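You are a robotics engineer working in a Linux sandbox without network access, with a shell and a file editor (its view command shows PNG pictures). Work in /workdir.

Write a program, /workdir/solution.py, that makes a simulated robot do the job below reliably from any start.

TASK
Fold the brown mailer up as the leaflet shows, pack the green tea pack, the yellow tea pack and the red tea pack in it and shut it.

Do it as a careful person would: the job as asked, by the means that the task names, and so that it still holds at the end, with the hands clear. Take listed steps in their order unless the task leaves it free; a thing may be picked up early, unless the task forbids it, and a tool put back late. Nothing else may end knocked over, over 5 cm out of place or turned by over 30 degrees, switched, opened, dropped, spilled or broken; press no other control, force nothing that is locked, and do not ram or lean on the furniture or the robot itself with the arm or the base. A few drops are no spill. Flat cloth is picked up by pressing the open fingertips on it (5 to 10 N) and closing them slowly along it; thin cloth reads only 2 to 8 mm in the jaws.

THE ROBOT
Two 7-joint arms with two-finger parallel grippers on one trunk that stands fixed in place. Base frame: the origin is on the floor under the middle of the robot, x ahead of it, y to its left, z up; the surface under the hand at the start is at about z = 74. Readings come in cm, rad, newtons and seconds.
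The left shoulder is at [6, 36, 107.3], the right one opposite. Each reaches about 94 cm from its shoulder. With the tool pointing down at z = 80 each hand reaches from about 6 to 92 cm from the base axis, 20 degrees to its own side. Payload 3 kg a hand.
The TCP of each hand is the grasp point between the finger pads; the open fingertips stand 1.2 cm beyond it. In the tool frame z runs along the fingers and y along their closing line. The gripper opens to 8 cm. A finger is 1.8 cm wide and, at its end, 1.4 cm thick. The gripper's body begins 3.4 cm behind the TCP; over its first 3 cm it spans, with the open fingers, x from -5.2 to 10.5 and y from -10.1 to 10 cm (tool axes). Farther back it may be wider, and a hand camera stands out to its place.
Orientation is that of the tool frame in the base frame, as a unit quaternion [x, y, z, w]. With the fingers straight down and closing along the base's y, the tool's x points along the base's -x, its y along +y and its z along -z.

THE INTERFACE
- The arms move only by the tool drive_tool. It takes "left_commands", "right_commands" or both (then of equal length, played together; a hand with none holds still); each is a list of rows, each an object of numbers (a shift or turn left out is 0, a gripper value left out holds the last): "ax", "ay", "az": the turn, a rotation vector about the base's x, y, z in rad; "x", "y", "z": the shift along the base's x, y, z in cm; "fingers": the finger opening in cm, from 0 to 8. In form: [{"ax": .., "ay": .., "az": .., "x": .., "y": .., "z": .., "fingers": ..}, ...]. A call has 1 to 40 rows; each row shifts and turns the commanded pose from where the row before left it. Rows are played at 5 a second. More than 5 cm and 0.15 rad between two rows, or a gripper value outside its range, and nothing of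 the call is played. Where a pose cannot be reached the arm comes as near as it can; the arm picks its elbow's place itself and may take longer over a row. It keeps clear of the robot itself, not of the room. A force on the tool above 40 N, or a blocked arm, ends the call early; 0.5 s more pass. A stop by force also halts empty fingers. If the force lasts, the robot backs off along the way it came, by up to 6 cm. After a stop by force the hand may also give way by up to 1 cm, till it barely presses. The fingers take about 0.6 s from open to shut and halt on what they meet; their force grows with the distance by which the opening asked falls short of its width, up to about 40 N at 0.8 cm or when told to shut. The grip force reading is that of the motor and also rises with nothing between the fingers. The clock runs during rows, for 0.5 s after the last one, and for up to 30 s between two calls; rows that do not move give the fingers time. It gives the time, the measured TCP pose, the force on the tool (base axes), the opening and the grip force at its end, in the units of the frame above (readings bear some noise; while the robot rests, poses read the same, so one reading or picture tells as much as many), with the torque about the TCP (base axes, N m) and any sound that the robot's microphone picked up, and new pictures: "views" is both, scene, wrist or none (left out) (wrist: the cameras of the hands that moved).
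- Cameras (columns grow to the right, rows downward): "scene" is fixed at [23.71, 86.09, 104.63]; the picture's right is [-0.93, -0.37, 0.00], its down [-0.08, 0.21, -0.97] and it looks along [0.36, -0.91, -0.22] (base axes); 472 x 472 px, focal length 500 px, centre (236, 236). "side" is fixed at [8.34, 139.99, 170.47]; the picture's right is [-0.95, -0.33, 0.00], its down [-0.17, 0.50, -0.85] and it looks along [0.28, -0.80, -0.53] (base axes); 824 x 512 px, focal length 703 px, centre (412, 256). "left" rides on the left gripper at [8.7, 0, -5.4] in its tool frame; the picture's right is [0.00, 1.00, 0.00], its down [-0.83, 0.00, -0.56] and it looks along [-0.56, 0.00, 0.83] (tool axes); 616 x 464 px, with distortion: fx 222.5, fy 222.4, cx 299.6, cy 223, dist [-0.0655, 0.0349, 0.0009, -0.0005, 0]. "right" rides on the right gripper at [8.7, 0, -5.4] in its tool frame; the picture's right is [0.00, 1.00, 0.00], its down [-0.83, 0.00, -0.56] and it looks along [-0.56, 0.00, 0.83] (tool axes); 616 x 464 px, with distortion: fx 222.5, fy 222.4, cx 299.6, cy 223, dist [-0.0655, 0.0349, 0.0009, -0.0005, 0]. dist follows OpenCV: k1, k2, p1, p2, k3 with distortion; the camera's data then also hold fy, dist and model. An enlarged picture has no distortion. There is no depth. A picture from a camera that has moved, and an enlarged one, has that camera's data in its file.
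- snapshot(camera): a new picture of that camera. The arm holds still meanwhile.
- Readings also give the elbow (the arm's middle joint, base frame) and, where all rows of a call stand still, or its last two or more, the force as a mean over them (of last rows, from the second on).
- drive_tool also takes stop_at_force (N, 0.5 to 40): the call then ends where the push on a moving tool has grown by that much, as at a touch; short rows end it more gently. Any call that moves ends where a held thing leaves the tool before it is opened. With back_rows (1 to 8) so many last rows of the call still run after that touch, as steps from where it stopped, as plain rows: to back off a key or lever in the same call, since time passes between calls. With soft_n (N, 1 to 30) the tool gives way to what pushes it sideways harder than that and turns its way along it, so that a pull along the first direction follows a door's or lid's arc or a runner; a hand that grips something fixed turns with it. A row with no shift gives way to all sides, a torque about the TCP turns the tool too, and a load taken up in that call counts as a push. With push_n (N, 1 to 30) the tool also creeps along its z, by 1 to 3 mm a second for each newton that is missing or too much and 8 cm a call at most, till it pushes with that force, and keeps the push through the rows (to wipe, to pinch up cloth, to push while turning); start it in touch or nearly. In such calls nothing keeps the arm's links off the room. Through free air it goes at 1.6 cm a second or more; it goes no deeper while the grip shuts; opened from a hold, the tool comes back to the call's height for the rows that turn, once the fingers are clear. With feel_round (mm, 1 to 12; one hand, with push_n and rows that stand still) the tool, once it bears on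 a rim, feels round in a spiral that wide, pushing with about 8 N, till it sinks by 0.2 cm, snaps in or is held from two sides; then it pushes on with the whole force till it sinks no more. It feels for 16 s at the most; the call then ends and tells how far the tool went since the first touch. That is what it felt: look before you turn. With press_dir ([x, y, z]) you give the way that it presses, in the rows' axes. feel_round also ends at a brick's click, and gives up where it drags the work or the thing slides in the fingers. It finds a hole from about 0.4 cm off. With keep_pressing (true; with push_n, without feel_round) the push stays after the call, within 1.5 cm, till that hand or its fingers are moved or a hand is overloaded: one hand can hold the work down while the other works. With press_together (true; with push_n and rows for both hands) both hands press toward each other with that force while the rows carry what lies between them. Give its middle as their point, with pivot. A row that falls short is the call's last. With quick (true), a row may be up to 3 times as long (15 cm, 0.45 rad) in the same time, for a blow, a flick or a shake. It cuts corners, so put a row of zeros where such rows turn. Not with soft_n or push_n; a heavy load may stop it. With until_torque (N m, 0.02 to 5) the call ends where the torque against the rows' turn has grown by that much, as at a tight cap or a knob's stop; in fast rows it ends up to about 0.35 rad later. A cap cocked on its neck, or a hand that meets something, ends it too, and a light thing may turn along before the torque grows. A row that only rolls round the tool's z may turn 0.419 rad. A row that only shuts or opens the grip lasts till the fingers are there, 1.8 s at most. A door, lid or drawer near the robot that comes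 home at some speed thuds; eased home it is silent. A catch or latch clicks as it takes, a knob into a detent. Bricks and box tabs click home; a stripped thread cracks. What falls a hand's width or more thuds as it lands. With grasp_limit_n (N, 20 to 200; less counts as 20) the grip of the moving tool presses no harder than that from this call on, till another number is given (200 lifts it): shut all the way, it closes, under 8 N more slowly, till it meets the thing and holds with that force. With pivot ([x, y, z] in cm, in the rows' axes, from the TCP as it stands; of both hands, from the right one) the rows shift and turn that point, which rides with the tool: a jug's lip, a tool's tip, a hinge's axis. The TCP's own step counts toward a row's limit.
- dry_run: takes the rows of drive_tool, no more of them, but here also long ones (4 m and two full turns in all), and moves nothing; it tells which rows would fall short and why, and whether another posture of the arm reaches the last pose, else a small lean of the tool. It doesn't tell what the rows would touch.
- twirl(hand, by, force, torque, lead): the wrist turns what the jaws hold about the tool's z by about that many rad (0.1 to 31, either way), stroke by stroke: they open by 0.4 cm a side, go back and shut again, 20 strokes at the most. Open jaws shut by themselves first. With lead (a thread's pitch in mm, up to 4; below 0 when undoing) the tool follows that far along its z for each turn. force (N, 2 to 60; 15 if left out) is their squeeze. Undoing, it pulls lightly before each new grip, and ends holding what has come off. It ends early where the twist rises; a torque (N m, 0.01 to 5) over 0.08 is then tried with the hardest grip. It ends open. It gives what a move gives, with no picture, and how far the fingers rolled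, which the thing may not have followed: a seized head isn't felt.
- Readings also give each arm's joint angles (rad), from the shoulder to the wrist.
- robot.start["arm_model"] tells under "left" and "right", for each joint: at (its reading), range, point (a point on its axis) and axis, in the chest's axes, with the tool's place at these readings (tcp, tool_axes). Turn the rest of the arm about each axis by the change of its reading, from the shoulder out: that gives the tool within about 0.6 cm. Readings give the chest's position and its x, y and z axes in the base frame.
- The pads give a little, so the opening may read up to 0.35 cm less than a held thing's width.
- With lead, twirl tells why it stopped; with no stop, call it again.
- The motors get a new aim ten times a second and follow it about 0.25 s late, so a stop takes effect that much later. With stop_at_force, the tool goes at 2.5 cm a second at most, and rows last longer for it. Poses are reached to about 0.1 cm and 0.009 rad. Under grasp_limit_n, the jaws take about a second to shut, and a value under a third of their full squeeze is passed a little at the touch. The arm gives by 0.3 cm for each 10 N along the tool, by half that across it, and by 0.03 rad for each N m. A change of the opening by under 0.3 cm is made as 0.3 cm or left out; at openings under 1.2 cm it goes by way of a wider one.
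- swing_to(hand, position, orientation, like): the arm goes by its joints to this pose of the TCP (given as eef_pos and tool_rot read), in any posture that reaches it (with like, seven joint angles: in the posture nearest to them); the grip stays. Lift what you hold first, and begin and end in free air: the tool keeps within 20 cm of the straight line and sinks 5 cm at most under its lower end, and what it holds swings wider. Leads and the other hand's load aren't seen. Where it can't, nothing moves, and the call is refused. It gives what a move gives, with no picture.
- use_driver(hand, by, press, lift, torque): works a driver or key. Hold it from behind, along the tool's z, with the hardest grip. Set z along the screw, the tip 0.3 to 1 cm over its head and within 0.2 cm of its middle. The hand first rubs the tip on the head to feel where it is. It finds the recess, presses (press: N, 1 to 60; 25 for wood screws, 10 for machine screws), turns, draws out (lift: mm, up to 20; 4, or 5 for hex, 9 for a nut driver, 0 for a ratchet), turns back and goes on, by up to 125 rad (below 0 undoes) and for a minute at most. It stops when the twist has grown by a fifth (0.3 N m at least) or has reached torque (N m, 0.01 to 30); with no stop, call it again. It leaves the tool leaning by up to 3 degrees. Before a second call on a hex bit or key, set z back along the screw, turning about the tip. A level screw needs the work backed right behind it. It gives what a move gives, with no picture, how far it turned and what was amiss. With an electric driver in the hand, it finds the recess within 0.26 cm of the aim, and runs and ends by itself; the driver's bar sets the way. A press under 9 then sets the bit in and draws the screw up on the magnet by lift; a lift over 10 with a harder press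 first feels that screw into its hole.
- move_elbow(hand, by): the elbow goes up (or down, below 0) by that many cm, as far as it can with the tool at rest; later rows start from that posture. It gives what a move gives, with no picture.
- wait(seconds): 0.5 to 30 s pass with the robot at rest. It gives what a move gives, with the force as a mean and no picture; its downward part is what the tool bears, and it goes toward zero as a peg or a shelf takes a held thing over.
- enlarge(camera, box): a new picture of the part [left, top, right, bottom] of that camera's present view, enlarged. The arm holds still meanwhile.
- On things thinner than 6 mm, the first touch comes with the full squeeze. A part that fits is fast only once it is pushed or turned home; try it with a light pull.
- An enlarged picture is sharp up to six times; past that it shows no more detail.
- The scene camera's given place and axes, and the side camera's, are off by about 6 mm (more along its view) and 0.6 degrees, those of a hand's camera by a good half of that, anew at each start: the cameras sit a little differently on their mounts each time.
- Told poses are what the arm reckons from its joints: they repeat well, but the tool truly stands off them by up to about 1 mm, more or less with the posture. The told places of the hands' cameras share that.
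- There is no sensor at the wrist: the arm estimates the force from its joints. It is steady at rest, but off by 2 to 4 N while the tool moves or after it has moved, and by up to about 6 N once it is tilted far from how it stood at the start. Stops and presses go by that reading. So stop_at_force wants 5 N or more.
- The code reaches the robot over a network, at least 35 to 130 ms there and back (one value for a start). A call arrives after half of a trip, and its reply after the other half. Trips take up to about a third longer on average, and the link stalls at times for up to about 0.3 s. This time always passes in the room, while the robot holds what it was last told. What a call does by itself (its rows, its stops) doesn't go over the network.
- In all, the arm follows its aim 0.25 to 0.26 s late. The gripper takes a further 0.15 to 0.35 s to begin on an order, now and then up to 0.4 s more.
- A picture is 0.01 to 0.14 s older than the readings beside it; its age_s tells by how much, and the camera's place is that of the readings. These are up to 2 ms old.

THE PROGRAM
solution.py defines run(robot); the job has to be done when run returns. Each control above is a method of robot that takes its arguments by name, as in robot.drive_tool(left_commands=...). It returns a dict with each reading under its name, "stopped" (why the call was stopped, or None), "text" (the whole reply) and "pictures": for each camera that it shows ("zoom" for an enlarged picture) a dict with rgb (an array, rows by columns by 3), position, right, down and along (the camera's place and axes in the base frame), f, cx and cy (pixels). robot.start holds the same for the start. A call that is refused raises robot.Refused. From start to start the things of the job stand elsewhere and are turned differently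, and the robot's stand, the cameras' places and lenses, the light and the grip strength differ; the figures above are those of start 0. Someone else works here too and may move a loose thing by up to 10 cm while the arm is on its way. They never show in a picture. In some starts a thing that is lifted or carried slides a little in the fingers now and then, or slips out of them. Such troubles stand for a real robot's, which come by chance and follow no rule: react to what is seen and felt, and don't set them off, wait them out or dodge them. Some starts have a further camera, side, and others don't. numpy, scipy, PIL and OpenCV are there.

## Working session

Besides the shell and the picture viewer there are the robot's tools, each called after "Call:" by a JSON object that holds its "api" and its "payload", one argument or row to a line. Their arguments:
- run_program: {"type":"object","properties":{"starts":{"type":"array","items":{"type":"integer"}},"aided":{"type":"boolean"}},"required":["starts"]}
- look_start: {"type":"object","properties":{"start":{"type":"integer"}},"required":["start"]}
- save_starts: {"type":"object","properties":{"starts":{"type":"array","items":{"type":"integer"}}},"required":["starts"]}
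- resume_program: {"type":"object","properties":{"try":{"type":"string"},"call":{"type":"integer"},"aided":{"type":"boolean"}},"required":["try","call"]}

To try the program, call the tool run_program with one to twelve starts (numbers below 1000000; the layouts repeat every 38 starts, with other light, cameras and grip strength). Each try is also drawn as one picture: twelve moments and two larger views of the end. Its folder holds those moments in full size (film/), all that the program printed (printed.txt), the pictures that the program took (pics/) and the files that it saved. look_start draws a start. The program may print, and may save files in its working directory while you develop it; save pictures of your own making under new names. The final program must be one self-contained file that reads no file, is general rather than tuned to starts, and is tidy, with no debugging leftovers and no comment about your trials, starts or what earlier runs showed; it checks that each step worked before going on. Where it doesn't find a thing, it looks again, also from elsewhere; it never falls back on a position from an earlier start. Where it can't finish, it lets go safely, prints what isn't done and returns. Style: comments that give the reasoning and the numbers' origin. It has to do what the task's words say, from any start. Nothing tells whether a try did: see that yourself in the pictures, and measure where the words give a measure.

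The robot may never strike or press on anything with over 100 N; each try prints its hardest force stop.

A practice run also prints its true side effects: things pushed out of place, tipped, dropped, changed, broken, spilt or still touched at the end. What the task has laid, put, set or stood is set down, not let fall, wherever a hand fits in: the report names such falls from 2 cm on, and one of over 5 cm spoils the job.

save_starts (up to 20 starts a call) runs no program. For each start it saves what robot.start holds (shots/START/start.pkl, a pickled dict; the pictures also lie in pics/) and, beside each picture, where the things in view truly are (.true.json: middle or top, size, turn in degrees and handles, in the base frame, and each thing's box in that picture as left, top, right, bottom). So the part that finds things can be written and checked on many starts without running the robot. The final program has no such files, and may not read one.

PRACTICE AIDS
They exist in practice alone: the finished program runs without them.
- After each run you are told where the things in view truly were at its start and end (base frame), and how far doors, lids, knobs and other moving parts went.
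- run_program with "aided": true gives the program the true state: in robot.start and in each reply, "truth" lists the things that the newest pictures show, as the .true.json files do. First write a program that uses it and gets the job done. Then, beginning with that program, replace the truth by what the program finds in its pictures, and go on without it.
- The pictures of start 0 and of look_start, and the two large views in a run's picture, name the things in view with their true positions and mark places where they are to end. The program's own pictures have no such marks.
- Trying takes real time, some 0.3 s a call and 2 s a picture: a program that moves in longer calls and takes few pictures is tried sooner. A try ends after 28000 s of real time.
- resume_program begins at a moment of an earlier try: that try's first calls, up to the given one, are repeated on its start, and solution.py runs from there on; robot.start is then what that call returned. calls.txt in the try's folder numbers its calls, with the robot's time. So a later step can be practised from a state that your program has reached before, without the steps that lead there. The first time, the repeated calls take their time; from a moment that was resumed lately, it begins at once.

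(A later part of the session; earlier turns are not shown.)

```bash
cd /workdir && cat p2.py p3.py
```

```text
# ---------------------------------------------------------------- moving

def home(hand):
    """Where a hand waits and turns its wrist: clear of the other, its camera on the whole table."""
    side = 1 if hand == 'left' else -1
    return vec(49, 31 * side, TABLE + 33), tool(vec(-cosd(30), side * sind(30), 0), -12), 8


# Joint angles of either arm at home, worked out from the arm's model: the elbow straight up,
# 19 cm outward and 19 cm inward.
ELBOW_UP = (0.06, -0.23, 0.08, 2.29, -0.06, 1.27, -0.36)
ELBOW_OUT = (-1.6, 0.74, 1.97, 2.24, -0.66, 1.52, 0.17)
ELBOW_IN = (-1.21, -0.7, 1.17, 2.26, 0.51, 1.41, -0.86)


def raised(waypoint, by):
    return (waypoint[0] + by * EZ, *waypoint[1:])


def nearest(way, p):
    return int(np.argmin([np.linalg.norm(waypoint[0] - p) for waypoint in way]))


class Arms:
    """Both arms, driven by waypoints (place, rotation, opening); None keeps what is there."""

    def __init__(self, robot):
        self.robot, self.reading = robot, robot.start
        chest, axes = vec(*robot.start['chest position']), vec(*robot.start['chest axes'])
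        model = robot.start['arm_model']
        self.shoulder = {h: chest + vec(*model[h]['point'][0]) @ axes for h in HANDS}
        self.wrist_range = {h: np.degrees(model[h]['range'][6]) for h in HANDS}
        self.aim = {h: self.pose(h) for h in HANDS}
        self.clicks = 0

    def call(self, name, **arguments):
        try:
            reply = getattr(self.robot, name)(**arguments)
        except self.robot.Refused as refusal:
            raise Trouble(f'{name} was refused: {refusal}')
        if 'left_eef_pos' in reply:
            self.reading = reply
            self.clicks += sum(line.count('click') for line in reply['text'].split('\n') if line.startswith('heard'))
        return reply

    def pose(self, hand):
        return vec(*self.reading[hand + '_eef_pos']), Rot.from_quat(self.reading[hand + '_tool_rot'])

    def opening(self, hand):
        return self.reading[hand + '_opening']

    def reach(self, hand, p):
        return np.linalg.norm(np.subtract(p[:2], self.shoulder[hand][:2]))

    def wait(self, seconds):
        self.call('wait', seconds=seconds)

    def rows(self, ways, step, swing):
        """The rows that take the hands through their waypoints in step, and where they end."""
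        rows, now = {h: [] for h in ways}, {h: self.aim[h] for h in ways}
        for i in range(max(map(len, ways.values()))):
            legs = {}
            for h, way in ways.items():
                p, R, opening = (*way[min(i, len(way) - 1)], None)[:3]
                p, R = now[h][0] if p is None else p, now[h][1] if R is None else R
                legs[h] = (p - now[h][0], (R * now[h][1].inv()).as_rotvec(), opening)
                now[h] = (p, R)
            n = max(1, *(int(np.ceil(max(np.linalg.norm(d) / step, np.linalg.norm(r) / swing) - 1e-6))
                         for d, r, _ in legs.values()))
            for h, (d, r, opening) in legs.items():
                row = dict(zip(('x', 'y', 'z', 'ax', 'ay', 'az'), map(float, np.r_[d, r] / n)))
                if opening is not None:
                    row['fingers'] = float(opening)
                rows[h] += [row] * n
        return rows, now

    def go(self, ways, step=3.0, swing=0.13, rest=1, feel=False, **options):
        """Drive {hand: waypoint or list of them} at step cm and swing rad a row.

        A stop is trouble, unless the move is meant to feel for something: then it gives False.
        """
        ways = {h: w if isinstance(w, list) else [w] for h, w in ways.items()}
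        rows, end = self.rows(ways, step, swing)
        rows = {h + '_commands': r + [{'x': 0.0}] * rest for h, r in rows.items()}
        for i in range(0, len(next(iter(rows.values()))), 40):
            reply = self.call('drive_tool', **{k: r[i:i + 40] for k, r in rows.items()}, **options)
            why = reply['stopped'] or ('out of reach' in reply['text'] and 'a pose was out of reach')
            if why:
                # After a stop the robot counts on from the measured poses of both hands.
                self.aim = {h: self.pose(h) for h in HANDS}
                if 'left the tool' in why and all(self.opening(h) > 2.5 for h in ways):
                    # Card that has touched both open jaws counts as held; losing it does no harm.
                    return self.go({h: w[nearest(w, self.aim[h][0]):] for h, w in ways.items()},
                                   step, swing, rest, feel, **options)
                if feel and reply['stopped']:
                    return False
                raise Trouble(why)
        self.aim.update(end)
        for h in ways:      # a wrist at its stop falls short without a word
            if (self.pose(h)[1] * end[h][1].inv()).magnitude() > 0.12:
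                raise Trouble(f'the {h} wrist cannot turn as it should')
        return True

    def resync(self, hand):
        """In free air, count on from where the hand is: under a heavy load the robot lets its aim creep."""
        if np.linalg.norm(self.pose(hand)[0] - self.aim[hand][0]) > 0.25:
            self.aim[hand] = self.pose(hand)[0], self.aim[hand][1]

    def grip(self, hand, opening):
        # Only ever with the arm still: jaws that close on yielding card in a move read as a lost load.
        rows = [{'fingers': float(opening)}] * 5
        if self.call('drive_tool', **{hand + '_commands': rows})['stopped']:
            self.aim = {h: self.pose(h) for h in HANDS}
            raise Trouble(self.reading['stopped'])

    def holds_card(self, hand):
        return 0.12 < self.opening(hand) < 0.9      # empty jaws read 0, one ply of card 0.26

    def pinch(self, hand, what):
        self.grip(hand, 0)
        if not self.holds_card(hand):
            raise Trouble(f'the {hand} hand has not got the {what}')

    def lift(self, hands, height):
        ways = {h: (vec(*self.aim[h][0][:2], TABLE + height), None)
                for h in hands if self.aim[h][0][2] < TABLE + height - 0.1}
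        if ways:
            self.go(ways)

    def winding(self, hand, p, R):
        """How the tool gets from its aim to this pose with the last joint staying in its range.

        Gives the tilt, the twist about the fingers and that joint's angle in the end. The joint
        has to make up for the shoulder's turn too, and counts the other way in the left arm.
        """
        p0, R0 = self.aim[hand]
        z0, z1 = R0.apply(EZ), R.apply(EZ)
        axis = np.cross(z0, z1)
        tilt = Rot.from_rotvec(axis / max(np.linalg.norm(axis), 1e-9) * np.arctan2(np.linalg.norm(axis), z0 @ z1))
        twist = np.degrees(((tilt * R0).inv() * R).as_rotvec()[2])
        sense = 1 if hand == 'left' else -1
        joint = np.degrees(self.reading[hand + '_joint angles'][6]) \
            - sense * (twist + self.bearing(hand, p) - self.bearing(hand, p0))
        turns = np.round((joint - self.wrist_range[hand].mean()) / 360)
        return tilt, twist + sense * 360 * turns, joint - 360 * turns

    def bearing(self, hand, p):
        d = p - self.shoulder[hand]
        return np.degrees(np.arctan2(d[1], d[0]))

    def wrist_room(self, hand, way):
        """How far the last joint stays from its stops along these waypoints."""
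        joint = np.unwrap([self.winding(hand, *w[:2])[2] for w in way], period=360)
        low, high = self.wrist_range[hand]
        return min(joint.min() - low, high - joint.max())

    def flight(self, hand, waypoint):
        """Waypoints of a straight move through free air, the wrist turning the way it can."""
        p, R, opening = waypoint
        p0, R0 = self.aim[hand]
        tilt, twist, _ = self.winding(hand, p, R)
        return [(p0 + (p - p0) * t, Rot.from_rotvec(tilt.as_rotvec() * t) * R0 * turn(EZ, twist * t), opening)
                for t in steps(0, 1, 1 / 6)[1:]]

    def reachable(self, ways):
        """The robot's own verdict on going from home through these waypoints, both hands at once."""
        rows, _ = self.rows({h: self.flight(h, (home(h)[0], way[0][1], None)) + [raised(way[0], 8)] + way
                             for h, way in ways.items()}, 100, 3)
        return 'fall short' not in self.call('dry_run', **{h + '_commands': r for h, r in rows.items()})['text']

    def fly(self, ways):
        self.go({h: self.flight(h, w) for h, w in ways.items()}, step=4.8, swing=0.148, rest=2)
        for h in ways:
            self.resync(h)

    def settle(self, hand, posture=ELBOW_UP):
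        """At home, put the arm into a known posture; the elbow wanders as the rows add up."""
        if abs(np.subtract(self.reading[hand + '_joint angles'], posture)).max() > 0.12:
            p, R, _ = home(hand)
            self.call('swing_to', hand=hand, position=p.tolist(), orientation=R.as_quat().tolist(), like=list(posture))
            self.aim[hand] = p, R


# ---------------------------------------------------------------- seeing

class Camera:
    """What is learnt about a hand camera: the bare table's tone, and how it sits off its told place."""

    def __init__(self):
        self.table_tone = None
        self.mount = np.zeros(6)


class View:
    """One picture of a hand camera, freed of its distortion."""

    def __init__(self, picture, camera, hand_frame, opening):
        self.camera = camera
        self.p = vec(*picture['position'])
        self.axes = np.c_[picture['right'], picture['down'], picture['along']]
        self.f = vec(picture['f'], picture['fy'])
        self.c = vec(picture['cx'], picture['cy']) - 0.5    # counted from the first pixel's middle
        lens = vec((self.f[0], 0, self.c[0]), (0, self.f[1], self.c[1]), (0, 0, 1)), vec(*picture['dist'])
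        rgb = cv2.GaussianBlur(cv2.undistort(picture['rgb'], *lens).astype('f4'), (0, 0), 0.8)
        # Ratios of the channels tell the colour whatever the light; the 4 tames the grain in the dark.
        r, g, b = np.moveaxis(np.log(rgb + 4), 2, 0)
        self.tone = np.dstack([r - b, r - g, g])
        self.masks = {}
        # The picture's lower part shows the gripper itself, here as boxes a little too large.
        own = [vec(*product((-6, 2.4), (-11, 11), (-3.5, -8)))]
        own += [vec(*[(x * wide, s * (opening / 2 + y), z) for x in (-1, 1)
                      for wide, back, z in ((1.2, 1.8, 1.5), (1.6, 3.3, -3.4)) for y in (-0.3, back)])
                for s in (-1, 1)]
        self.free = cv2.erode(cv2.undistort(np.ones(r.shape, 'u1'), *lens), np.ones((5, 5)), borderValue=0)
        self.free[self.render(hand_frame, [(ORIGIN, corners) for corners in own]) > 0] = 0

    def inside(self, points, mount=None):
        """Points of the base frame in the camera's own."""
        mount = self.camera.mount if mount is None else mount
        return ((points - self.p) @ self.axes - mount[:3]) @ Rot.from_rotvec(mount[3:]).as_matrix()

    def project(self, points, mount=None):
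        q = self.inside(points, mount)
        return q[..., :2] / np.maximum(q[..., 2:], 0.5) * self.f + self.c

    def sample(self, image, pixels, unseen=0.0):
        """The image at these pixels; unseen where they are off the picture or on the gripper."""
        u, v = np.moveaxis(np.rint(pixels).astype(int), -1, 0)
        seen = (u >= 0) & (u < image.shape[1]) & (v >= 0) & (v < image.shape[0])
        u, v = u * seen, v * seen
        return np.where(seen & (self.free[v, u] > 0), image[v, u], unseen)

    def learn_table_tone(self):
        """Most of the middle of the table is bare, and nothing on it is both as bright and as grey."""
        pixels = self.project(ground(np.arange(52, 76), np.arange(-50, 51))).reshape(-1, 2)
        tone = np.stack([self.sample(self.tone[..., i], pixels, np.nan) for i in range(3)], 1)
        tone = tone[tone[:, 2] > np.nanpercentile(tone[:, 2], 80) - 0.3]
        self.camera.table_tone = np.median(tone[tone[:, 0] < np.percentile(tone[:, 0], 25) + 0.1], 0)

    def mask(self, colour):
        """1 where the picture has this colour, with soft edges.

        Against the table, log(red/blue) and log(red/green) are 0.30 and 0.14 on the card (up to
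        twice that inside the box), 1.2 and 0.16 on yellow, 0.8 and 0.8 on red, -0.25 and -0.55
        on green. The limits lie about half way, so that edges stay where they are.
        """
        if colour not in self.masks:
            a, b, light = np.moveaxis(self.tone - self.camera.table_tone, 2, 0)
            found = {'table': (a > -0.1) & (a < 0.16) & (abs(b) < 0.08) & (abs(light + 0.1) < 0.45),
                     'brown': (a > 0.16) & (a < 0.8) & (b > 0.05) & (b > 0.25 * a) & (b < 0.4),
                     'yellow': (a > 0.6) & (b < 0.25 * a),
                     'red': (b > 0.38) & (b > 0.65 * a),
                     'green': (b < -0.25) & (b < 1.2 * a)}[colour]
            found = cv2.medianBlur(found.astype('u1'), 3) * self.free
            if colour in PACKS:     # one convex patch, with the print on it filled in
                joined = cv2.morphologyEx(found, cv2.MORPH_CLOSE, np.ones((5, 5)))
                patches = cv2.findContours(joined, cv2.RETR_EXTERNAL, cv2.CHAIN_APPROX_SIMPLE)[0]
                found = np.zeros_like(found)
                for patch in sorted(patches, key=cv2.contourArea)[-1:]:
                    if cv2.contourArea(patch) > 30:
                        cv2.fillConvexPoly(found, cv2.convexHull(patch), 1)
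            self.masks[colour] = cv2.GaussianBlur(found.astype('f4'), (0, 0), 0.8)
        return self.masks[colour]

    def hull(self, F, panel):
        """A slab's corners that bound its picture, in order, and their pixels; cut off 1 cm from the lens."""
        G, corners = panel
        depth = self.inside(F(G(corners)))[:, 2] - 1
        i, j = np.nonzero((depth > 0)[:, None] & (depth <= 0))
        cut = corners[i] + (corners[j] - corners[i]) * (depth[i] / (depth[i] - depth[j]))[:, None]
        corners = np.r_[corners[depth > 0], cut]
        if not len(corners):
            return corners, corners[:, :2]
        pixels = self.project(F(G(corners)))
        order = cv2.convexHull(pixels.astype('f4'), returnPoints=False)[:, 0]
        return corners[order], pixels[order]

    def render(self, F, panels):
        image = np.zeros(self.tone.shape[:2], 'u1')
        for panel in panels:
            pixels = self.hull(F, panel)[1]
            if len(pixels):
                cv2.fillConvexPoly(image, np.rint(pixels * 16).astype('i4'), 1, shift=4)
        return image

    def edges(self, F, panels, colour, reach):
        """Points on the model's outline, and where within reach of each the colour really ends.

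        Gives for those that found an edge: their panel, their place in it, the edge's pixel and
        the outward normal in cm a pixel; then the number of points that were in sight.
        """
        index, points, normals = [], [], []
        for k, panel in enumerate(panels):
            corners, pixels = self.hull(F, panel)
            for a, b, d in zip(corners, np.roll(corners, -1, 0), np.roll(pixels, -1, 0) - pixels):
                if np.linalg.norm(d) > 3:
                    for t in steps(0, 1, 0.4 / np.linalg.norm(b - a))[1:-1]:
                        index.append(k)
                        points.append(a + (b - a) * t)
                        normals.append(unit((d[1], -d[0])))
        index, points, normals = np.array(index, int), np.reshape(points, (-1, 3)), np.reshape(normals, (-1, 2))
        placed = place(F, panels, index, points)
        pixels, scale = self.project(placed), self.f[0] / self.inside(placed)[:, 2:]
        # Not on the outline are edges with more of the model beyond them, and the slits between panels.
        model = self.render(F, panels)
        keep = np.all([self.sample(model, pixels + normals * np.maximum(d * scale, 2), 1) == 0
                       for d in (0.2, 0.5, 0.8)] + [self.sample(self.free, pixels - 4 * normals) > 0], 0)
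        index, points, pixels, normals, scale = (x[keep] for x in (index, points, pixels, normals, scale))
        offsets = np.linspace(-reach, reach, 41)
        line = pixels[:, None] + offsets[:, None] * (normals * scale)[:, None]
        level = map_coordinates(self.mask(colour), [line[..., 1], line[..., 0]], order=1, mode='nearest') - 0.5
        ends = (level[:, :-1] > 0) & (level[:, 1:] <= 0)
        rows, k = np.arange(len(index)), np.where(ends, abs(offsets[:-1]), np.inf).argmin(1)
        share = level[rows, k] / np.maximum(level[rows, k] - level[rows, k + 1], 1e-6)
        edge = line[rows, k] + share[:, None] * (line[rows, k + 1] - line[rows, k])
        return (*(x[ends[rows, k]] for x in (index, points, edge, normals / scale)), len(index))


def ground(xs, ys, height=0):
    """A grid of points on the table."""
    return np.stack(np.broadcast_arrays(vec(*xs)[:, None], vec(*ys), TABLE + height), -1)


def place(F, panels, index, points):
    """Points given in the frames of their panels, in the base frame."""
    R, p = vec(*[G.R.as_matrix() for G, _ in panels]), vec(*[G.p for G, _ in panels])
    return (np.einsum('nij,nj->ni', R[index], points) + p[index]) @ F.R.as_matrix().T + F.p


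def candidates(views, panels, colour, xs, ys, yaws):
    """Poses on a grid at which most of the model falls on its colour: the best of some turns, best first."""
    points = np.vstack([G(share * V + (1 - share) * V.mean(0))[::2] for G, V in panels for share in (0.85, 0.4)])
    grid = ground(xs, ys).reshape(-1, 1, 3)

    def cover(yaw):
        seen = [v.sample(v.mask(colour), v.project(grid + turn(EZ, yaw).apply(points)), np.nan) for v in views]
        return np.nan_to_num(np.fmax.reduce(seen), nan=0.7).mean(1)

    score = vec(*map(cover, yaws))
    best = score.max(1)
    peaks = [i for i in np.argsort(-best) if best[i] >= max(best[i - 1], best[(i + 1) % len(best)])]
    return [Frame.flat(*grid[score[i].argmax(), 0, :2], yaws[i]) for i in peaks[:5]]


def fit(views, model, angles, colour, F, loose=(), cameras=()):
    """Slide and turn a model on the table till its outline lies on the colour's edges.

    The loose angles and the mounts of the cameras are fitted along. Gives the frame, the
    angles and the share of the outline that was found within 0.25 cm.
    """
    first = np.r_[F.p[:2], F.yaw, [angles.get(k, 0) for k in loose], [m for c in cameras for m in c.mount]]
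    # What keeps values in place that the pictures say little about: an edge point is good to
    # 0.1 cm, a mount to 0.3 cm and 0.006 rad by the robot's description.
    spread = np.r_[3, 3, 10, [10] * len(loose), ([0.3] * 3 + [0.006] * 3) * len(cameras)]
    expected = np.r_[first[:3 + len(loose)], np.zeros(6 * len(cameras))]
    rigid = model(angles)

    def unpack(x):
        bent = {**angles, **dict(zip(loose, x[3:]))}
        mounts = dict(zip(cameras, x[3 + len(loose):].reshape(-1, 6)))
        return Frame.flat(*x[:3]), bent, model(bent) if loose else rigid, mounts

    def misses(x, edges):
        G, _, panels, mounts = unpack(x)
        return np.concatenate([((v.project(place(G, panels, index, points), mounts.get(v.camera)) - edge) * normals).sum(1)
                               for v, (index, points, edge, normals, _) in zip(views, edges)])

    x = first
    for reach in (2.0, 1.2, 0.6, 0.5):
        F, _, panels, _ = unpack(x)
        edges = [v.edges(F, panels, colour, reach) for v in views]
        x = least_squares(lambda x: np.r_[misses(x, edges), 0.1 * (x - expected) / spread], x,
                          loss='cauchy', f_scale=reach / 4, x_scale=spread, max_nfev=12).x
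        F, angles_now, _, mounts = unpack(x)
        for camera, mount in mounts.items():
            camera.mount = mount
    return F, angles_now, (abs(misses(x, edges)) < 0.25).sum() / max(20, sum(e[-1] for e in edges))
```

```bash
cd /workdir && cat p4.py p5.py
```

```text
class Job(Arms):
    """The arms together with what their cameras have found out."""

    def __init__(self, robot):
        super().__init__(robot)
        self.cameras = {h: Camera() for h in HANDS}
        self.F = None           # the mailer's frame
        self.angles = {}        # its creases
        self.packs = {}         # colour: (frame, sizes)
        self.table = None       # near edge, leaflet's foot, right edge, left edge
        self.packed = []        # the colours that are in the mailer
        self.load = None        # the hand that carries a pack, and the way it has come
        self.views = []         # the newest pictures of the whole mailer
        self.tried = Counter()  # how often each way of taking hold has been chosen

    def view(self, hand):
        picture = self.call('snapshot', camera=hand)['pictures'][hand]
        view = View(picture, self.cameras[hand], Frame(*self.pose(hand)), self.opening(hand))
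        if view.camera.table_tone is None:
            view.learn_table_tone()
        return view

    def ceiling(self):
        """The TCP's height at which the fingers pass over the mailer as it stands."""
        return 4 + max(6, *(G(V)[:, 2].max() for G, V in mailer(self.angles)))

    def park(self, hands=HANDS):
        hands = [h for h in hands if np.linalg.norm(self.aim[h][0] - home(h)[0]) > 0.5
                 or (self.aim[h][1] * home(h)[1].inv()).magnitude() > 0.05]
        if hands:
            self.lift(hands, self.ceiling())
            # Hands that are near each other part before they turn, and one that stood aside comes last.
            inner = [h for h in hands if abs(self.aim[h][0][1]) < abs(home(h)[0][1])] or hands
            self.go({h: (self.aim[h][0] + 0.6 * (home(h)[0] - self.aim[h][0]), None) for h in inner}, step=4.8)
            self.fly({h: home(h) for h in hands})
            for h in hands:
                self.settle(h)

    def hover(self, ways):
        """Bring the hands over these waypoints; wrists that have far to turn do so at home."""
        tops = {h: raised(w, max(0, TABLE + self.ceiling() - w[0][2])) for h, w in ways.items()}
        turning = [h for h in ways if abs(self.winding(h, *tops[h][:2])[1]) > 25]
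        self.lift(ways, self.ceiling())
        if turning:
            self.park(turning)
            self.fly({h: (home(h)[0], *tops[h][1:]) for h in turning})
        self.fly(tops)

    def approach(self, ways):
        """Go to waypoints by the mailer, making sure on the way that nobody has moved it."""
        self.hover(ways)
        self.confirm(ways)
        self.go(ways)
        self.confirm(ways)

    def confirm(self, hands):
        """Nine tenths of the outline show where they should; after a shift by 3 cm under half of it does."""
        edges = [self.view(h).edges(self.F, mailer(self.angles), 'brown', 0.7) for h in hands]
        if sum(len(e[0]) for e in edges) < 0.7 * max(1, sum(e[-1] for e in edges)):
            raise Trouble('the mailer is not where it was')

    def locate(self, views, loose=(), cameras=(), least=0.45):
        """Find the mailer where it was, or else anywhere on the middle of the table.

        A right fit finds 0.7 to 0.95 of the outline, a wrong one about 0.3.
        """
        tries = [fit(views, mailer, self.angles, 'brown', self.F, loose)] if self.F else []
        if not tries or tries[0][2] < 0.6:
            starts = candidates(views, mailer(self.angles), 'brown',
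                                np.arange(34, 82, 2), np.arange(-30, 31, 2), np.arange(0, 360, 5))
            tries += [fit(views, mailer, self.angles, 'brown', F, loose) for F in starts]
        F, angles, share = max(tries, key=lambda t: t[2])
        if cameras:
            F, angles, share = fit(views, mailer, angles, 'brown', F, loose, cameras)
        if share < least:
            raise Trouble('the mailer is not to be seen as it should be')
        self.F, self.angles = F, angles

    def measure(self, crease, choices):
        """Take for a crease the angle that explains the newest pictures best.

        A panel's outline shifts by some 10 pixels a degree, unless it stands before other card.
        One pixel a degree then decides for the angle that it should have.
        """
        def wrong(angle):
            panels = mailer({**self.angles, crease: angle})
            return sum((abs(v.render(self.F, panels) - v.mask('brown')) * v.free).sum() for v in self.views) \
                + abs(angle - self.angles.get(crease, 0))

        self.angles[crease] = min(choices, key=wrong)
        return self.angles[crease]

    def search(self, find, views):
        """Call find with these pictures from home, and as long as it fails, with new ones from further out."""
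        for forward, outward in ((14, 0), (0, 16), (14, 16)):
            with suppress(Trouble):
                return find(views)
            self.fly({h: (p + (forward, outward * np.sign(p[1]), 0), R, 8) for h in HANDS for p, R, _ in [home(h)]})
            views = [self.view(h) for h in HANDS]
            self.fly({h: home(h) for h in HANDS})
        return find(views)

    def look(self, sprung=(), cameras=()):
        """Take the hands home and find the mailer from there, with the creases that have sprung back."""
        self.park()
        self.views = [self.view(h) for h in HANDS]
        for crease in sprung:
            self.measure(crease, range(0, 95, 5))
        self.search(lambda views: self.locate(views, sprung, cameras), self.views)

    def face(self):
        """New pictures of the standing mailer, whose lid the fingers hide from home."""
        self.park()
        outward = {'left': vec(-sind(25), cosd(25), 0), 'right': vec(-sind(25), -cosd(25), 0)}
        self.fly({h: (vec(54, 0, TABLE + 33) + 27 * d, tool(d, 25), 8) for h, d in outward.items()})
        self.views = [self.view(h) for h in HANDS]
        self.fly({h: home(h) for h in HANDS})

    def survey(self):
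        """Find the mailer and the table, and how the cameras really sit.

        Their told places would put the blank off by half a centimetre. That error turns with the
        hand, so pictures of the blank from three sides give it away.
        """
        self.F, cameras = None, list(self.cameras.values())
        self.look(cameras=cameras)
        views, middle = list(self.views), self.F(BLANK_MIDDLE)
        middle = vec(np.clip(middle[0], 48, 60), np.clip(middle[1], -8, 8), TABLE)
        for bearing, height in ((100, 24), (55, 30)):
            outward = {'left': vec(cosd(bearing), sind(bearing), 0), 'right': vec(cosd(bearing), -sind(bearing), 0)}
            self.fly({h: (middle + 19 * d + height * EZ, tool(d), 8) for h, d in outward.items()})
            views += [self.view(h) for h in HANDS]
        self.locate(views, cameras=cameras, least=0.75)
        self.find_table()

    def find_table(self):
        xs, ys = np.arange(22, 112), np.arange(-80, 81)
        grid = ground(xs, ys)
        bare, brown = (np.max([v.sample(v.mask(c), v.project(grid)) for v in self.views], 0) > 0.5
                       for c in ('table', 'brown'))
        near = np.argmax(bare[:, abs(ys) < 50].mean(1) > 0.3)
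        across = bare[near + 3:near + 45].mean(0) > 0.3
        right, left = (s * min(abs(ys[(s * ys > 45) & ~across]), default=80) for s in (-1, 1))
        # The leaflet's paper looks like the table, but its lowest drawings are brown. They are seen
        # about 3 cm behind its foot.
        blank = np.max([v.sample(cv2.dilate(v.render(self.F, mailer(self.angles)), np.ones((7, 7))), v.project(grid))
                        for v in self.views], 0) > 0
        drawings = cv2.erode((brown & ~blank).astype('u1'), np.ones((3, 3)))[:, abs(ys) < 35].any(1)
        far = min(xs[drawings & (xs > xs[near] + 30)] - 4, default=None)
        if far is None:
            raise Trouble('the leaflet is not to be seen')
        self.table = (xs[near], far, right, left)

    def find_pack(self, colour, views):
        """Fit a pack on the table, on whichever face it lies; gives its frame and its sizes in that."""
        view = max(views, key=lambda v: v.mask(colour).sum())
        rows, columns = np.nonzero(view.mask(colour) > 0.5)
        if not len(rows):
            raise Trouble(f'the {colour} pack is not to be seen')
        ray = view.axes @ np.r_[(vec(columns.mean(), rows.mean()) - view.c) / view.f, 1]
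        x, y, _ = view.p + ray * (TABLE + 1.5 - view.p[2]) / ray[2]
        wide, long, high = PACK_SIZE
        tries = [fit([view], block, dict(zip('xyz', sizes)), colour, Frame.flat(x, y, yaw))
                 for sizes in (PACK_SIZE, (high, long, wide), (wide, high, long)) for yaw in (0, 45, 90, 135)]
        F, sizes, share = max(tries, key=lambda t: t[2] + 0.1 * (t[1]['z'] == high))
        if share < 0.6:
            raise Trouble(f'the {colour} pack is not to be seen clearly')
        self.packs[colour] = F, sizes
        return F, sizes


# ---------------------------------------------------------------- packs

def pack_grip(job, hand, F, sizes):
    """Jaws across a pack's narrow side, the fingertips 1.45 cm down it."""
    p = F((0, 0, sizes['z'] - 1.45 + TIP[2]))
    R = max((F.R * tool(s * EY) for s in (-1, 1)),
            key=lambda R: min(40, job.wrist_room(hand, [(p, R)])) - abs(job.winding(hand, p, R)[1]) / 10)
    # Outside the upright reach the wrist leans toward it.
    lean = np.interp(job.reach(hand, p), (NEAREST - 8, NEAREST, REACH - 1, REACH + 10), (-16, 0, 0, 28))
    return p, turn(np.cross(p - job.shoulder[hand], EZ), lean) * R, sizes['x'] + 1.5


def take_pack(job, colour):
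    """Pick a pack up from the table; gives the hand and where that took hold."""
    F, sizes = job.packs[colour]
    hand = min(HANDS, key=lambda h: job.reach(h, F.p))
    for _ in range(4):
        # Look from close above, and again if the pack was not quite where the hand was going.
        above = raised(pack_grip(job, hand, F, sizes), 6)
        job.fly({hand: raised(above, 6)})
        job.go({hand: above})
        before = F
        F, sizes = job.find_pack(colour, [job.view(hand)])
        if np.linalg.norm(F.p - before.p) < 1 and abs(wrap(2 * (F.yaw - before.yaw))) < 20:
            break
    grip = pack_grip(job, hand, F, sizes)
    job.go({hand: raised(grip, 2.5)})
    job.go({hand: grip}, step=1, stop_at_force=15)
    job.grip(hand, 0)
    if abs(job.opening(hand) - sizes['x']) > 0.5:
        job.grip(hand, 8)
        raise Trouble(f'the {hand} hand has not got the {colour} pack')
    job.load = (hand, [grip[:2]])
    return hand, grip[:2]


def carry(job, way, step=3.0):
    """Move the pack in hand, keeping its trail for a way back."""
    hand, trail = job.load
    trail += [w[:2] for w in way]
    job.go({hand: way}, step=step)
    if job.opening(hand) < 2:
        raise Trouble('the pack has slipped out of the fingers')


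def lower(job, hand, waypoint):
    """Let the pack down till it stands; it may have slid in the fingers. Gives how high up that was."""
    job.go({hand: raised(waypoint, 1.5)}, step=1)
    job.go({hand: raised(waypoint, -0.3)}, step=0.15, feel=True, stop_at_force=7)
    return job.pose(hand)[0][2] - waypoint[0][2]


def release(job, hand):
    job.grip(hand, job.opening(hand) + 0.36)
    job.load = None
    job.go({hand: raised(job.aim[hand], 2.7)}, step=1)


def in_the_way(job, p):
    """Whether a pack there would be met by the blank as it slides and turns, or by the fingers later."""
    G = work_frame(job)
    X, Y, _ = G.local(p)
    swept = min(to_segment(p, a, b) for a, b in ((job.F(BLANK_MIDDLE), turning_place(job)),
                                                 (turning_place(job), G(BLANK_MIDDLE))))
    return swept < BLANK_RADIUS + 6 or (abs(X) < 36.5 and -8 < Y < 7) or (abs(X) < 18 and Y < 0) \
        or not NEAREST < min(job.reach(h, p) for h in HANDS) < REACH - 1


def set_aside(job, colour):
    """Put a pack on the nearest free place that is out of the way and within easy reach."""
    near, _, right, left = job.table
    here = job.packs[colour][0].p
    others = [F.p for c, (F, _) in job.packs.items() if c != colour]
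    places = sorted(ground(np.arange(near + 8, 80), np.arange(right + 7, left - 6)).reshape(-1, 3),
                    key=lambda p: np.linalg.norm(p - here))
    there = next((p for p in places if p[1] * here[1] > 0 and all(np.linalg.norm(p - o) > 10.5 for o in others)
                  and not any(in_the_way(job, p + 1.5 * d) for d in (EX, -EX, EY, -EY))), None)
    if there is None:
        raise Trouble(f'there is no room to put the {colour} pack aside')
    hand, grip = take_pack(job, colour)
    down = (grip[0] + there - here, grip[1])
    # As low as it can go, so that a pack that slips does not tumble.
    height = 4.5 if any(to_segment(o, here, there) < 10 for o in others) else 1.5
    carry(job, [raised(grip, height), raised(down, height)])
    lower(job, hand, down)
    release(job, hand)


def in_box(F, X, z, Y=0):
    return F.at((X, Y, z), tool(-EY))


def put_in(job, colour):
    """Pack from the left to the right.

    The fingers and the side wall leave room for packs only up to 4.2 cm from the middle, so the
    first two are shifted left to make way for the third.
    """
    order = len(job.packed)
    hand, grip = take_pack(job, colour)
    F, side = job.F, 1 if hand == 'right' else -1
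    tips = grip[0][2] - TABLE - TIP[2] + 2 * HALF      # the fingertips' height with the pack on the floor
    carry(job, [raised(grip, 4.5)])
    # Low over the table and in front of the lid's wing, then up beside the wall and over it.
    carry(job, job.flight(hand, in_box(F, 27 * side, tips + 4.2, 2.5)))
    job.confirm([other(hand)])
    X = (-4.1, 1.8, 4.25)[order]
    carry(job, [in_box(F, 17 * side, tips + 4.2), in_box(F, 15 * side, tips + 7.4), in_box(F, X, tips + 7.4)])
    high = lower(job, hand, in_box(F, X, tips))
    if high > 1.3:
        raise Trouble(f'something in the mailer is in the way of the {colour} pack')
    if order == 1:
        job.go({hand: [in_box(F, X, tips + high + 0.3), in_box(F, 0.35, tips + high + 0.3)]}, step=0.4)
        job.go({hand: in_box(F, 0.35, tips + high)}, step=0.2)
    release(job, hand)
    if order == 1:
        job.grip(hand, 0)
        job.go({hand: [in_box(F, 3.9, 4.5), in_box(F, 3.9, 1.9)]}, step=1.5)
        job.go({hand: in_box(F, 1.95, 1.9)}, step=0.25)
        job.go({hand: in_box(F, 2.5, 1.9)})


def is_packed(job, colour):
    """Whether the pack's colour is seen inside the mailer's walls."""
    room = [(ORIGIN, vec(*product((-9, 9), (-5.8, 5.8), (0.3, 4.5))))]
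    seen = [(v.mask(colour) * v.render(job.F, room)).sum() for v in job.views]
    return sum(seen) > max(30, 0.8 * sum(v.mask(colour).sum() for v in job.views))


# ---------------------------------------------------------------- the flat blank

# The left front ear stays flat till later, so that the left hand can hold the very end of the front wall.
EARS = ((1, -1), (1, 1), (-1, 1))


def work_frame(job):
    """Where both arms reach all of the mailer: its front toward the robot, turned 15 degrees so that
    the wrists pass each other, the box well on the table and the flat lid short of the leaflet."""
    near, far, _, _ = job.table
    return Frame.flat(min(max(51, near + 6.5), far - 30), 0, -105)


def turning_place(job):
    """Where the blank's middle is while it turns: little of it over the table's edge, none at the leaflet."""
    near, far, _, _ = job.table
    return vec(min(max(55, near + 14), far - BLANK_RADIUS - 1), -1, TABLE)


class Flap:
    """Waypoints for the back of a finger at the free edge of a flap that lies flat."""

    def __init__(self, F, crease, side, length, camera=-1, opening=0):
        self.F, self.crease, self.out = F, vec(*crease, 0), side * EX
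        self.length, self.camera, self.opening = length, camera * EY, opening

    def at(self, r, z, lean=-2):
        """The fingertip's outer edge r from the crease and z over the table, the wrist leaning outward."""
        edge = (self.opening / 2 + FINGER) * np.sign(tool(self.camera).apply(EY) @ -self.out)
        return self.F.at(self.crease + r * self.out + z * EZ, tool(self.camera, lean, self.out),
                         TIP + edge * EY, self.opening)

    def under(self, angle, r, lean, crease=(0, HALF)):
        """That edge against the underside of the flap as it stands at this angle."""
        return self.at(crease[0] + r * cosd(angle) + HALF * sind(angle),
                       crease[1] + r * sind(angle) - HALF * cosd(angle), lean)

    def ready(self):
        return self.at(self.length + 0.7, 1)

    def raise_edge(self, job, hand, first, height):
        """No finger gets under flat card, but one that presses on its cut edge takes it up by friction.

        At first only the fingertip's corner bears on that 3 mm edge, and it soon slips. So a stroke to
        the height first and gently back leaves the edge standing up, where the flat of the finger meets it.
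        """
        def stroke(heights, lead, squeeze):
            way = [self.at(np.sqrt(self.length ** 2 - (z + lead) ** 2) - squeeze - 0.06 * z, z) for z in heights]
            job.go({hand: way[0]}, step=0.12)
            job.go({hand: way})

        clear = self.length + 0.7
        job.go({hand: self.at(clear, -0.1)}, step=0.12, rest=2)
        self.crease[2] += job.pose(hand)[0][2] - self.at(0, 0)[0][2] - 0.03    # the table as this arm feels it
        job.go({hand: [self.at(clear, 0.1), self.at(clear - 0.1, 0)]})
        # 0.25 cm inside the edge's arc presses with some 5 N; from there on the blank gives way.
        stroke([*steps(0, first, 0.4), *steps(first, 1.4, 0.4)], 0, 0.25)
        job.go({hand: [self.at(clear, 1.4), self.at(clear, 0.12)]}, step=0.4)
        stroke(steps(0.12, height, 0.4), 0.5, 0.45)


def room_for(job, hand, way):
    """The least margin, in cm or the like, to the arm's reach, its wrist's stops and the leaflet."""
    far = job.table[1]
    # The leaflet leans back, so only the fingers count in full.
    outermost = max(max(w[0][0] + 6, w[0][0] + 11 * w[1].apply(EX)[0] - 2, w[0][0] + 10 * abs(w[1].apply(EY)[0]))
                    for w in way)
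    return min(min(REACH + 2 - job.reach(hand, w[0]) for w in way), job.wrist_room(hand, way) / 4 - 1,
               min(job.reach(hand, w[0]) - 30 for w in way), far + 2 - outermost)


def plan_ear(job, ears):
    """The ear to fold, with the hand for it and the other's hold on the blank, that leaves most room."""
    plans = []
    for (sx, sy), hand, camera, X, hold_camera in product(ears, HANDS, (-1, 1), (11.6, 16), (-1, 1)):
        flap = Flap(job.F, (sx * EAR_X, sy * 8.3), sx, EAR_LENGTH, camera)
        way = [flap.ready(), flap.under(158, 4.3, 10)]
        hold = job.F.at((-sx * X, 0, 0.02), tool(hold_camera * EY), TIP, 8)
        # Seen from above, each hand has to keep about 14 cm off the line of the other arm.
        apart = min(min(to_segment(w[0], job.shoulder[other(hand)], hold[0]),
                        to_segment(hold[0], job.shoulder[hand], w[0])) for w in way)
        crossed = (hold[0] - way[1][0])[1] * (1 if hand == 'left' else -1) > 6
        room = min(room_for(job, hand, way), room_for(job, other(hand), [hold]), apart - 14, 4) - 10 * crossed
        key = (sx, sy, hand, camera)    # what has not worked once makes way for the next best
        plans.append((room - 0.1 * (camera + hold_camera) - 0.02 * X - 1.5 * job.tried[key], key, flap, way, hold))
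    for _, key, flap, way, hold in sorted(plans, key=lambda plan: -plan[0])[:16]:
        if job.reachable({key[2]: way, other(key[2]): [hold]}):
            job.tried[key] += 1
            return key[:2], key[2], flap, hold
    raise Trouble('no hand can get at an ear')


def fold_ear(job, ears):
    """Bend one of these ears over to 158 degrees, from which it springs back to stand upright."""
    ear, hand, flap, hold = plan_ear(job, ears)
    holder = other(hand)
    job.approach({holder: raised(hold, 0.9), hand: flap.ready()})
    job.go({holder: hold}, step=0.1, rest=2)    # 0.3 cm into the card: some 10 N
    flap.raise_edge(job, hand, 1.9, 3.2)
    job.go({hand: [flap.under(a, np.interp(a, (45, 90), (4.8, 4.3)), np.interp(a, (45, 70), (2, 10)))
                   for a in steps(45, 158, 6)]})
    job.wait(4)
    job.go({hand: [flap.under(a, 4.3, 10) for a in steps(158, 78, 10)] + [flap.at(2.5, 8, 10)]})
    job.angles['ear', *ear] = 90


def ear_grip(F, ear, lean=0, wall=0, back=0, opening=None, camera=-1):
    """Jaws on a standing ear whose wall is at this angle; the wrist leans toward the wall's free edge."""
    sx, sy = ear
    return wall_frame(F, sy, wall).at((sx * EAR_X, sy * (WALL_Y + 2.6), HALF + 4.1),
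                                      tool(camera * EY, lean, sy * EY), (0, 0, 0.3 + back), opening)


def take_ear(job, hand, F, ear, lean=0, wall=0, camera=-1):
    job.go({hand: ear_grip(F, ear, lean, wall, camera=camera)}, step=1.5)
    job.pinch(hand, 'ear')


def leave_ear(job, hand, F, ear, lean=0, wall=0, camera=-1):
    job.grip(hand, 4)
    job.go({hand: ear_grip(F, ear, lean, wall, back=4, camera=camera)}, step=1.5)


def slide_blank(job, ears):
    """Pull the blank by a standing ear to the turning place, turn it and bring it to the work place.

    If no wrist can go all the way, it goes as far as one can.
    """
    F, G = job.F, work_frame(job)
    rest = wrap(G.yaw - F.yaw)
    plans = []
    for by in [rest] + [rest - np.sign(rest) * 360] * int(abs(rest) > 120):
        stops = [(*F(BLANK_MIDDLE)[:2], F.yaw / 3), (*G(BLANK_MIDDLE)[:2], (F.yaw + by) / 3)]
        if abs(by) > 20:
            stops[1:1] = [(*turning_place(job)[:2], stop[2]) for stop in stops]
        frames = [F] + [Frame(vec(x, y, TABLE) - turn(EZ, 3 * a).apply(BLANK_MIDDLE), turn(EZ, 3 * a))
                        for x, y, a in path(*stops, size=1.5)]
        for ear, hand, camera in product(ears, HANDS, (-1, 1)):
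            way = [ear_grip(frame, ear, camera=camera) for frame in frames]
            n = next(n for n in range(len(way), -1, -2) if n < 2 or room_for(job, hand, way[:n]) > 0)
            if n > 1:
                left = abs(wrap(frames[n - 1].yaw - G.yaw)) + 3 * np.linalg.norm(frames[n - 1].p - G.p)
                plans.append((min(room_for(job, hand, way[:n]), 6) - left - abs(by) / 100 - 8 * job.tried[ear, hand],
                              ear, hand, camera, way[:n], frames[n - 1]))
    if not plans:
        raise Trouble('no hand can slide the blank')
    _, ear, hand, camera, way, end = max(plans, key=lambda plan: plan[0])
    job.tried[ear, hand] += 1
    idle = home(other(hand))[0]
    job.go({other(hand): (idle + 22 * np.sign(idle[1]) * EY, None)}, step=4.8)     # the way may cross the middle
    job.approach({hand: ear_grip(F, ear, back=3.5, opening=5, camera=camera)})
    take_ear(job, hand, F, ear, camera=camera)
    job.go({hand: way}, rest=2)
    job.F = end
    job.tried.clear()
    leave_ear(job, hand, end, ear, camera=camera)


def lay_out(job):
    """The next step toward the blank lying at the work place with these ears standing; False if none is left."""
    standing = [ear for ear in EARS if job.measure(('ear', *ear), range(0, 125, 5)) > 65]
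    job.angles.update({('ear', *ear): 90 for ear in standing})
    job.locate(job.views)
    for colour in PACKS:
        job.search(partial(job.find_pack, colour), job.views)
    G = work_frame(job)
    placed = np.linalg.norm(job.F.p - G.p) < 2 and abs(wrap(job.F.yaw - G.yaw)) < 3
    blocking = [c for c in PACKS if in_the_way(job, job.packs[c][0].p)]
    if blocking:
        set_aside(job, max(blocking, key=lambda c: abs(job.packs[c][0].p[1])))
    elif standing and not placed:
        slide_blank(job, standing)
    elif len(standing) < len(EARS):
        fold_ear(job, [ear for ear in EARS if ear not in standing])
    else:
        return False
    return True
```

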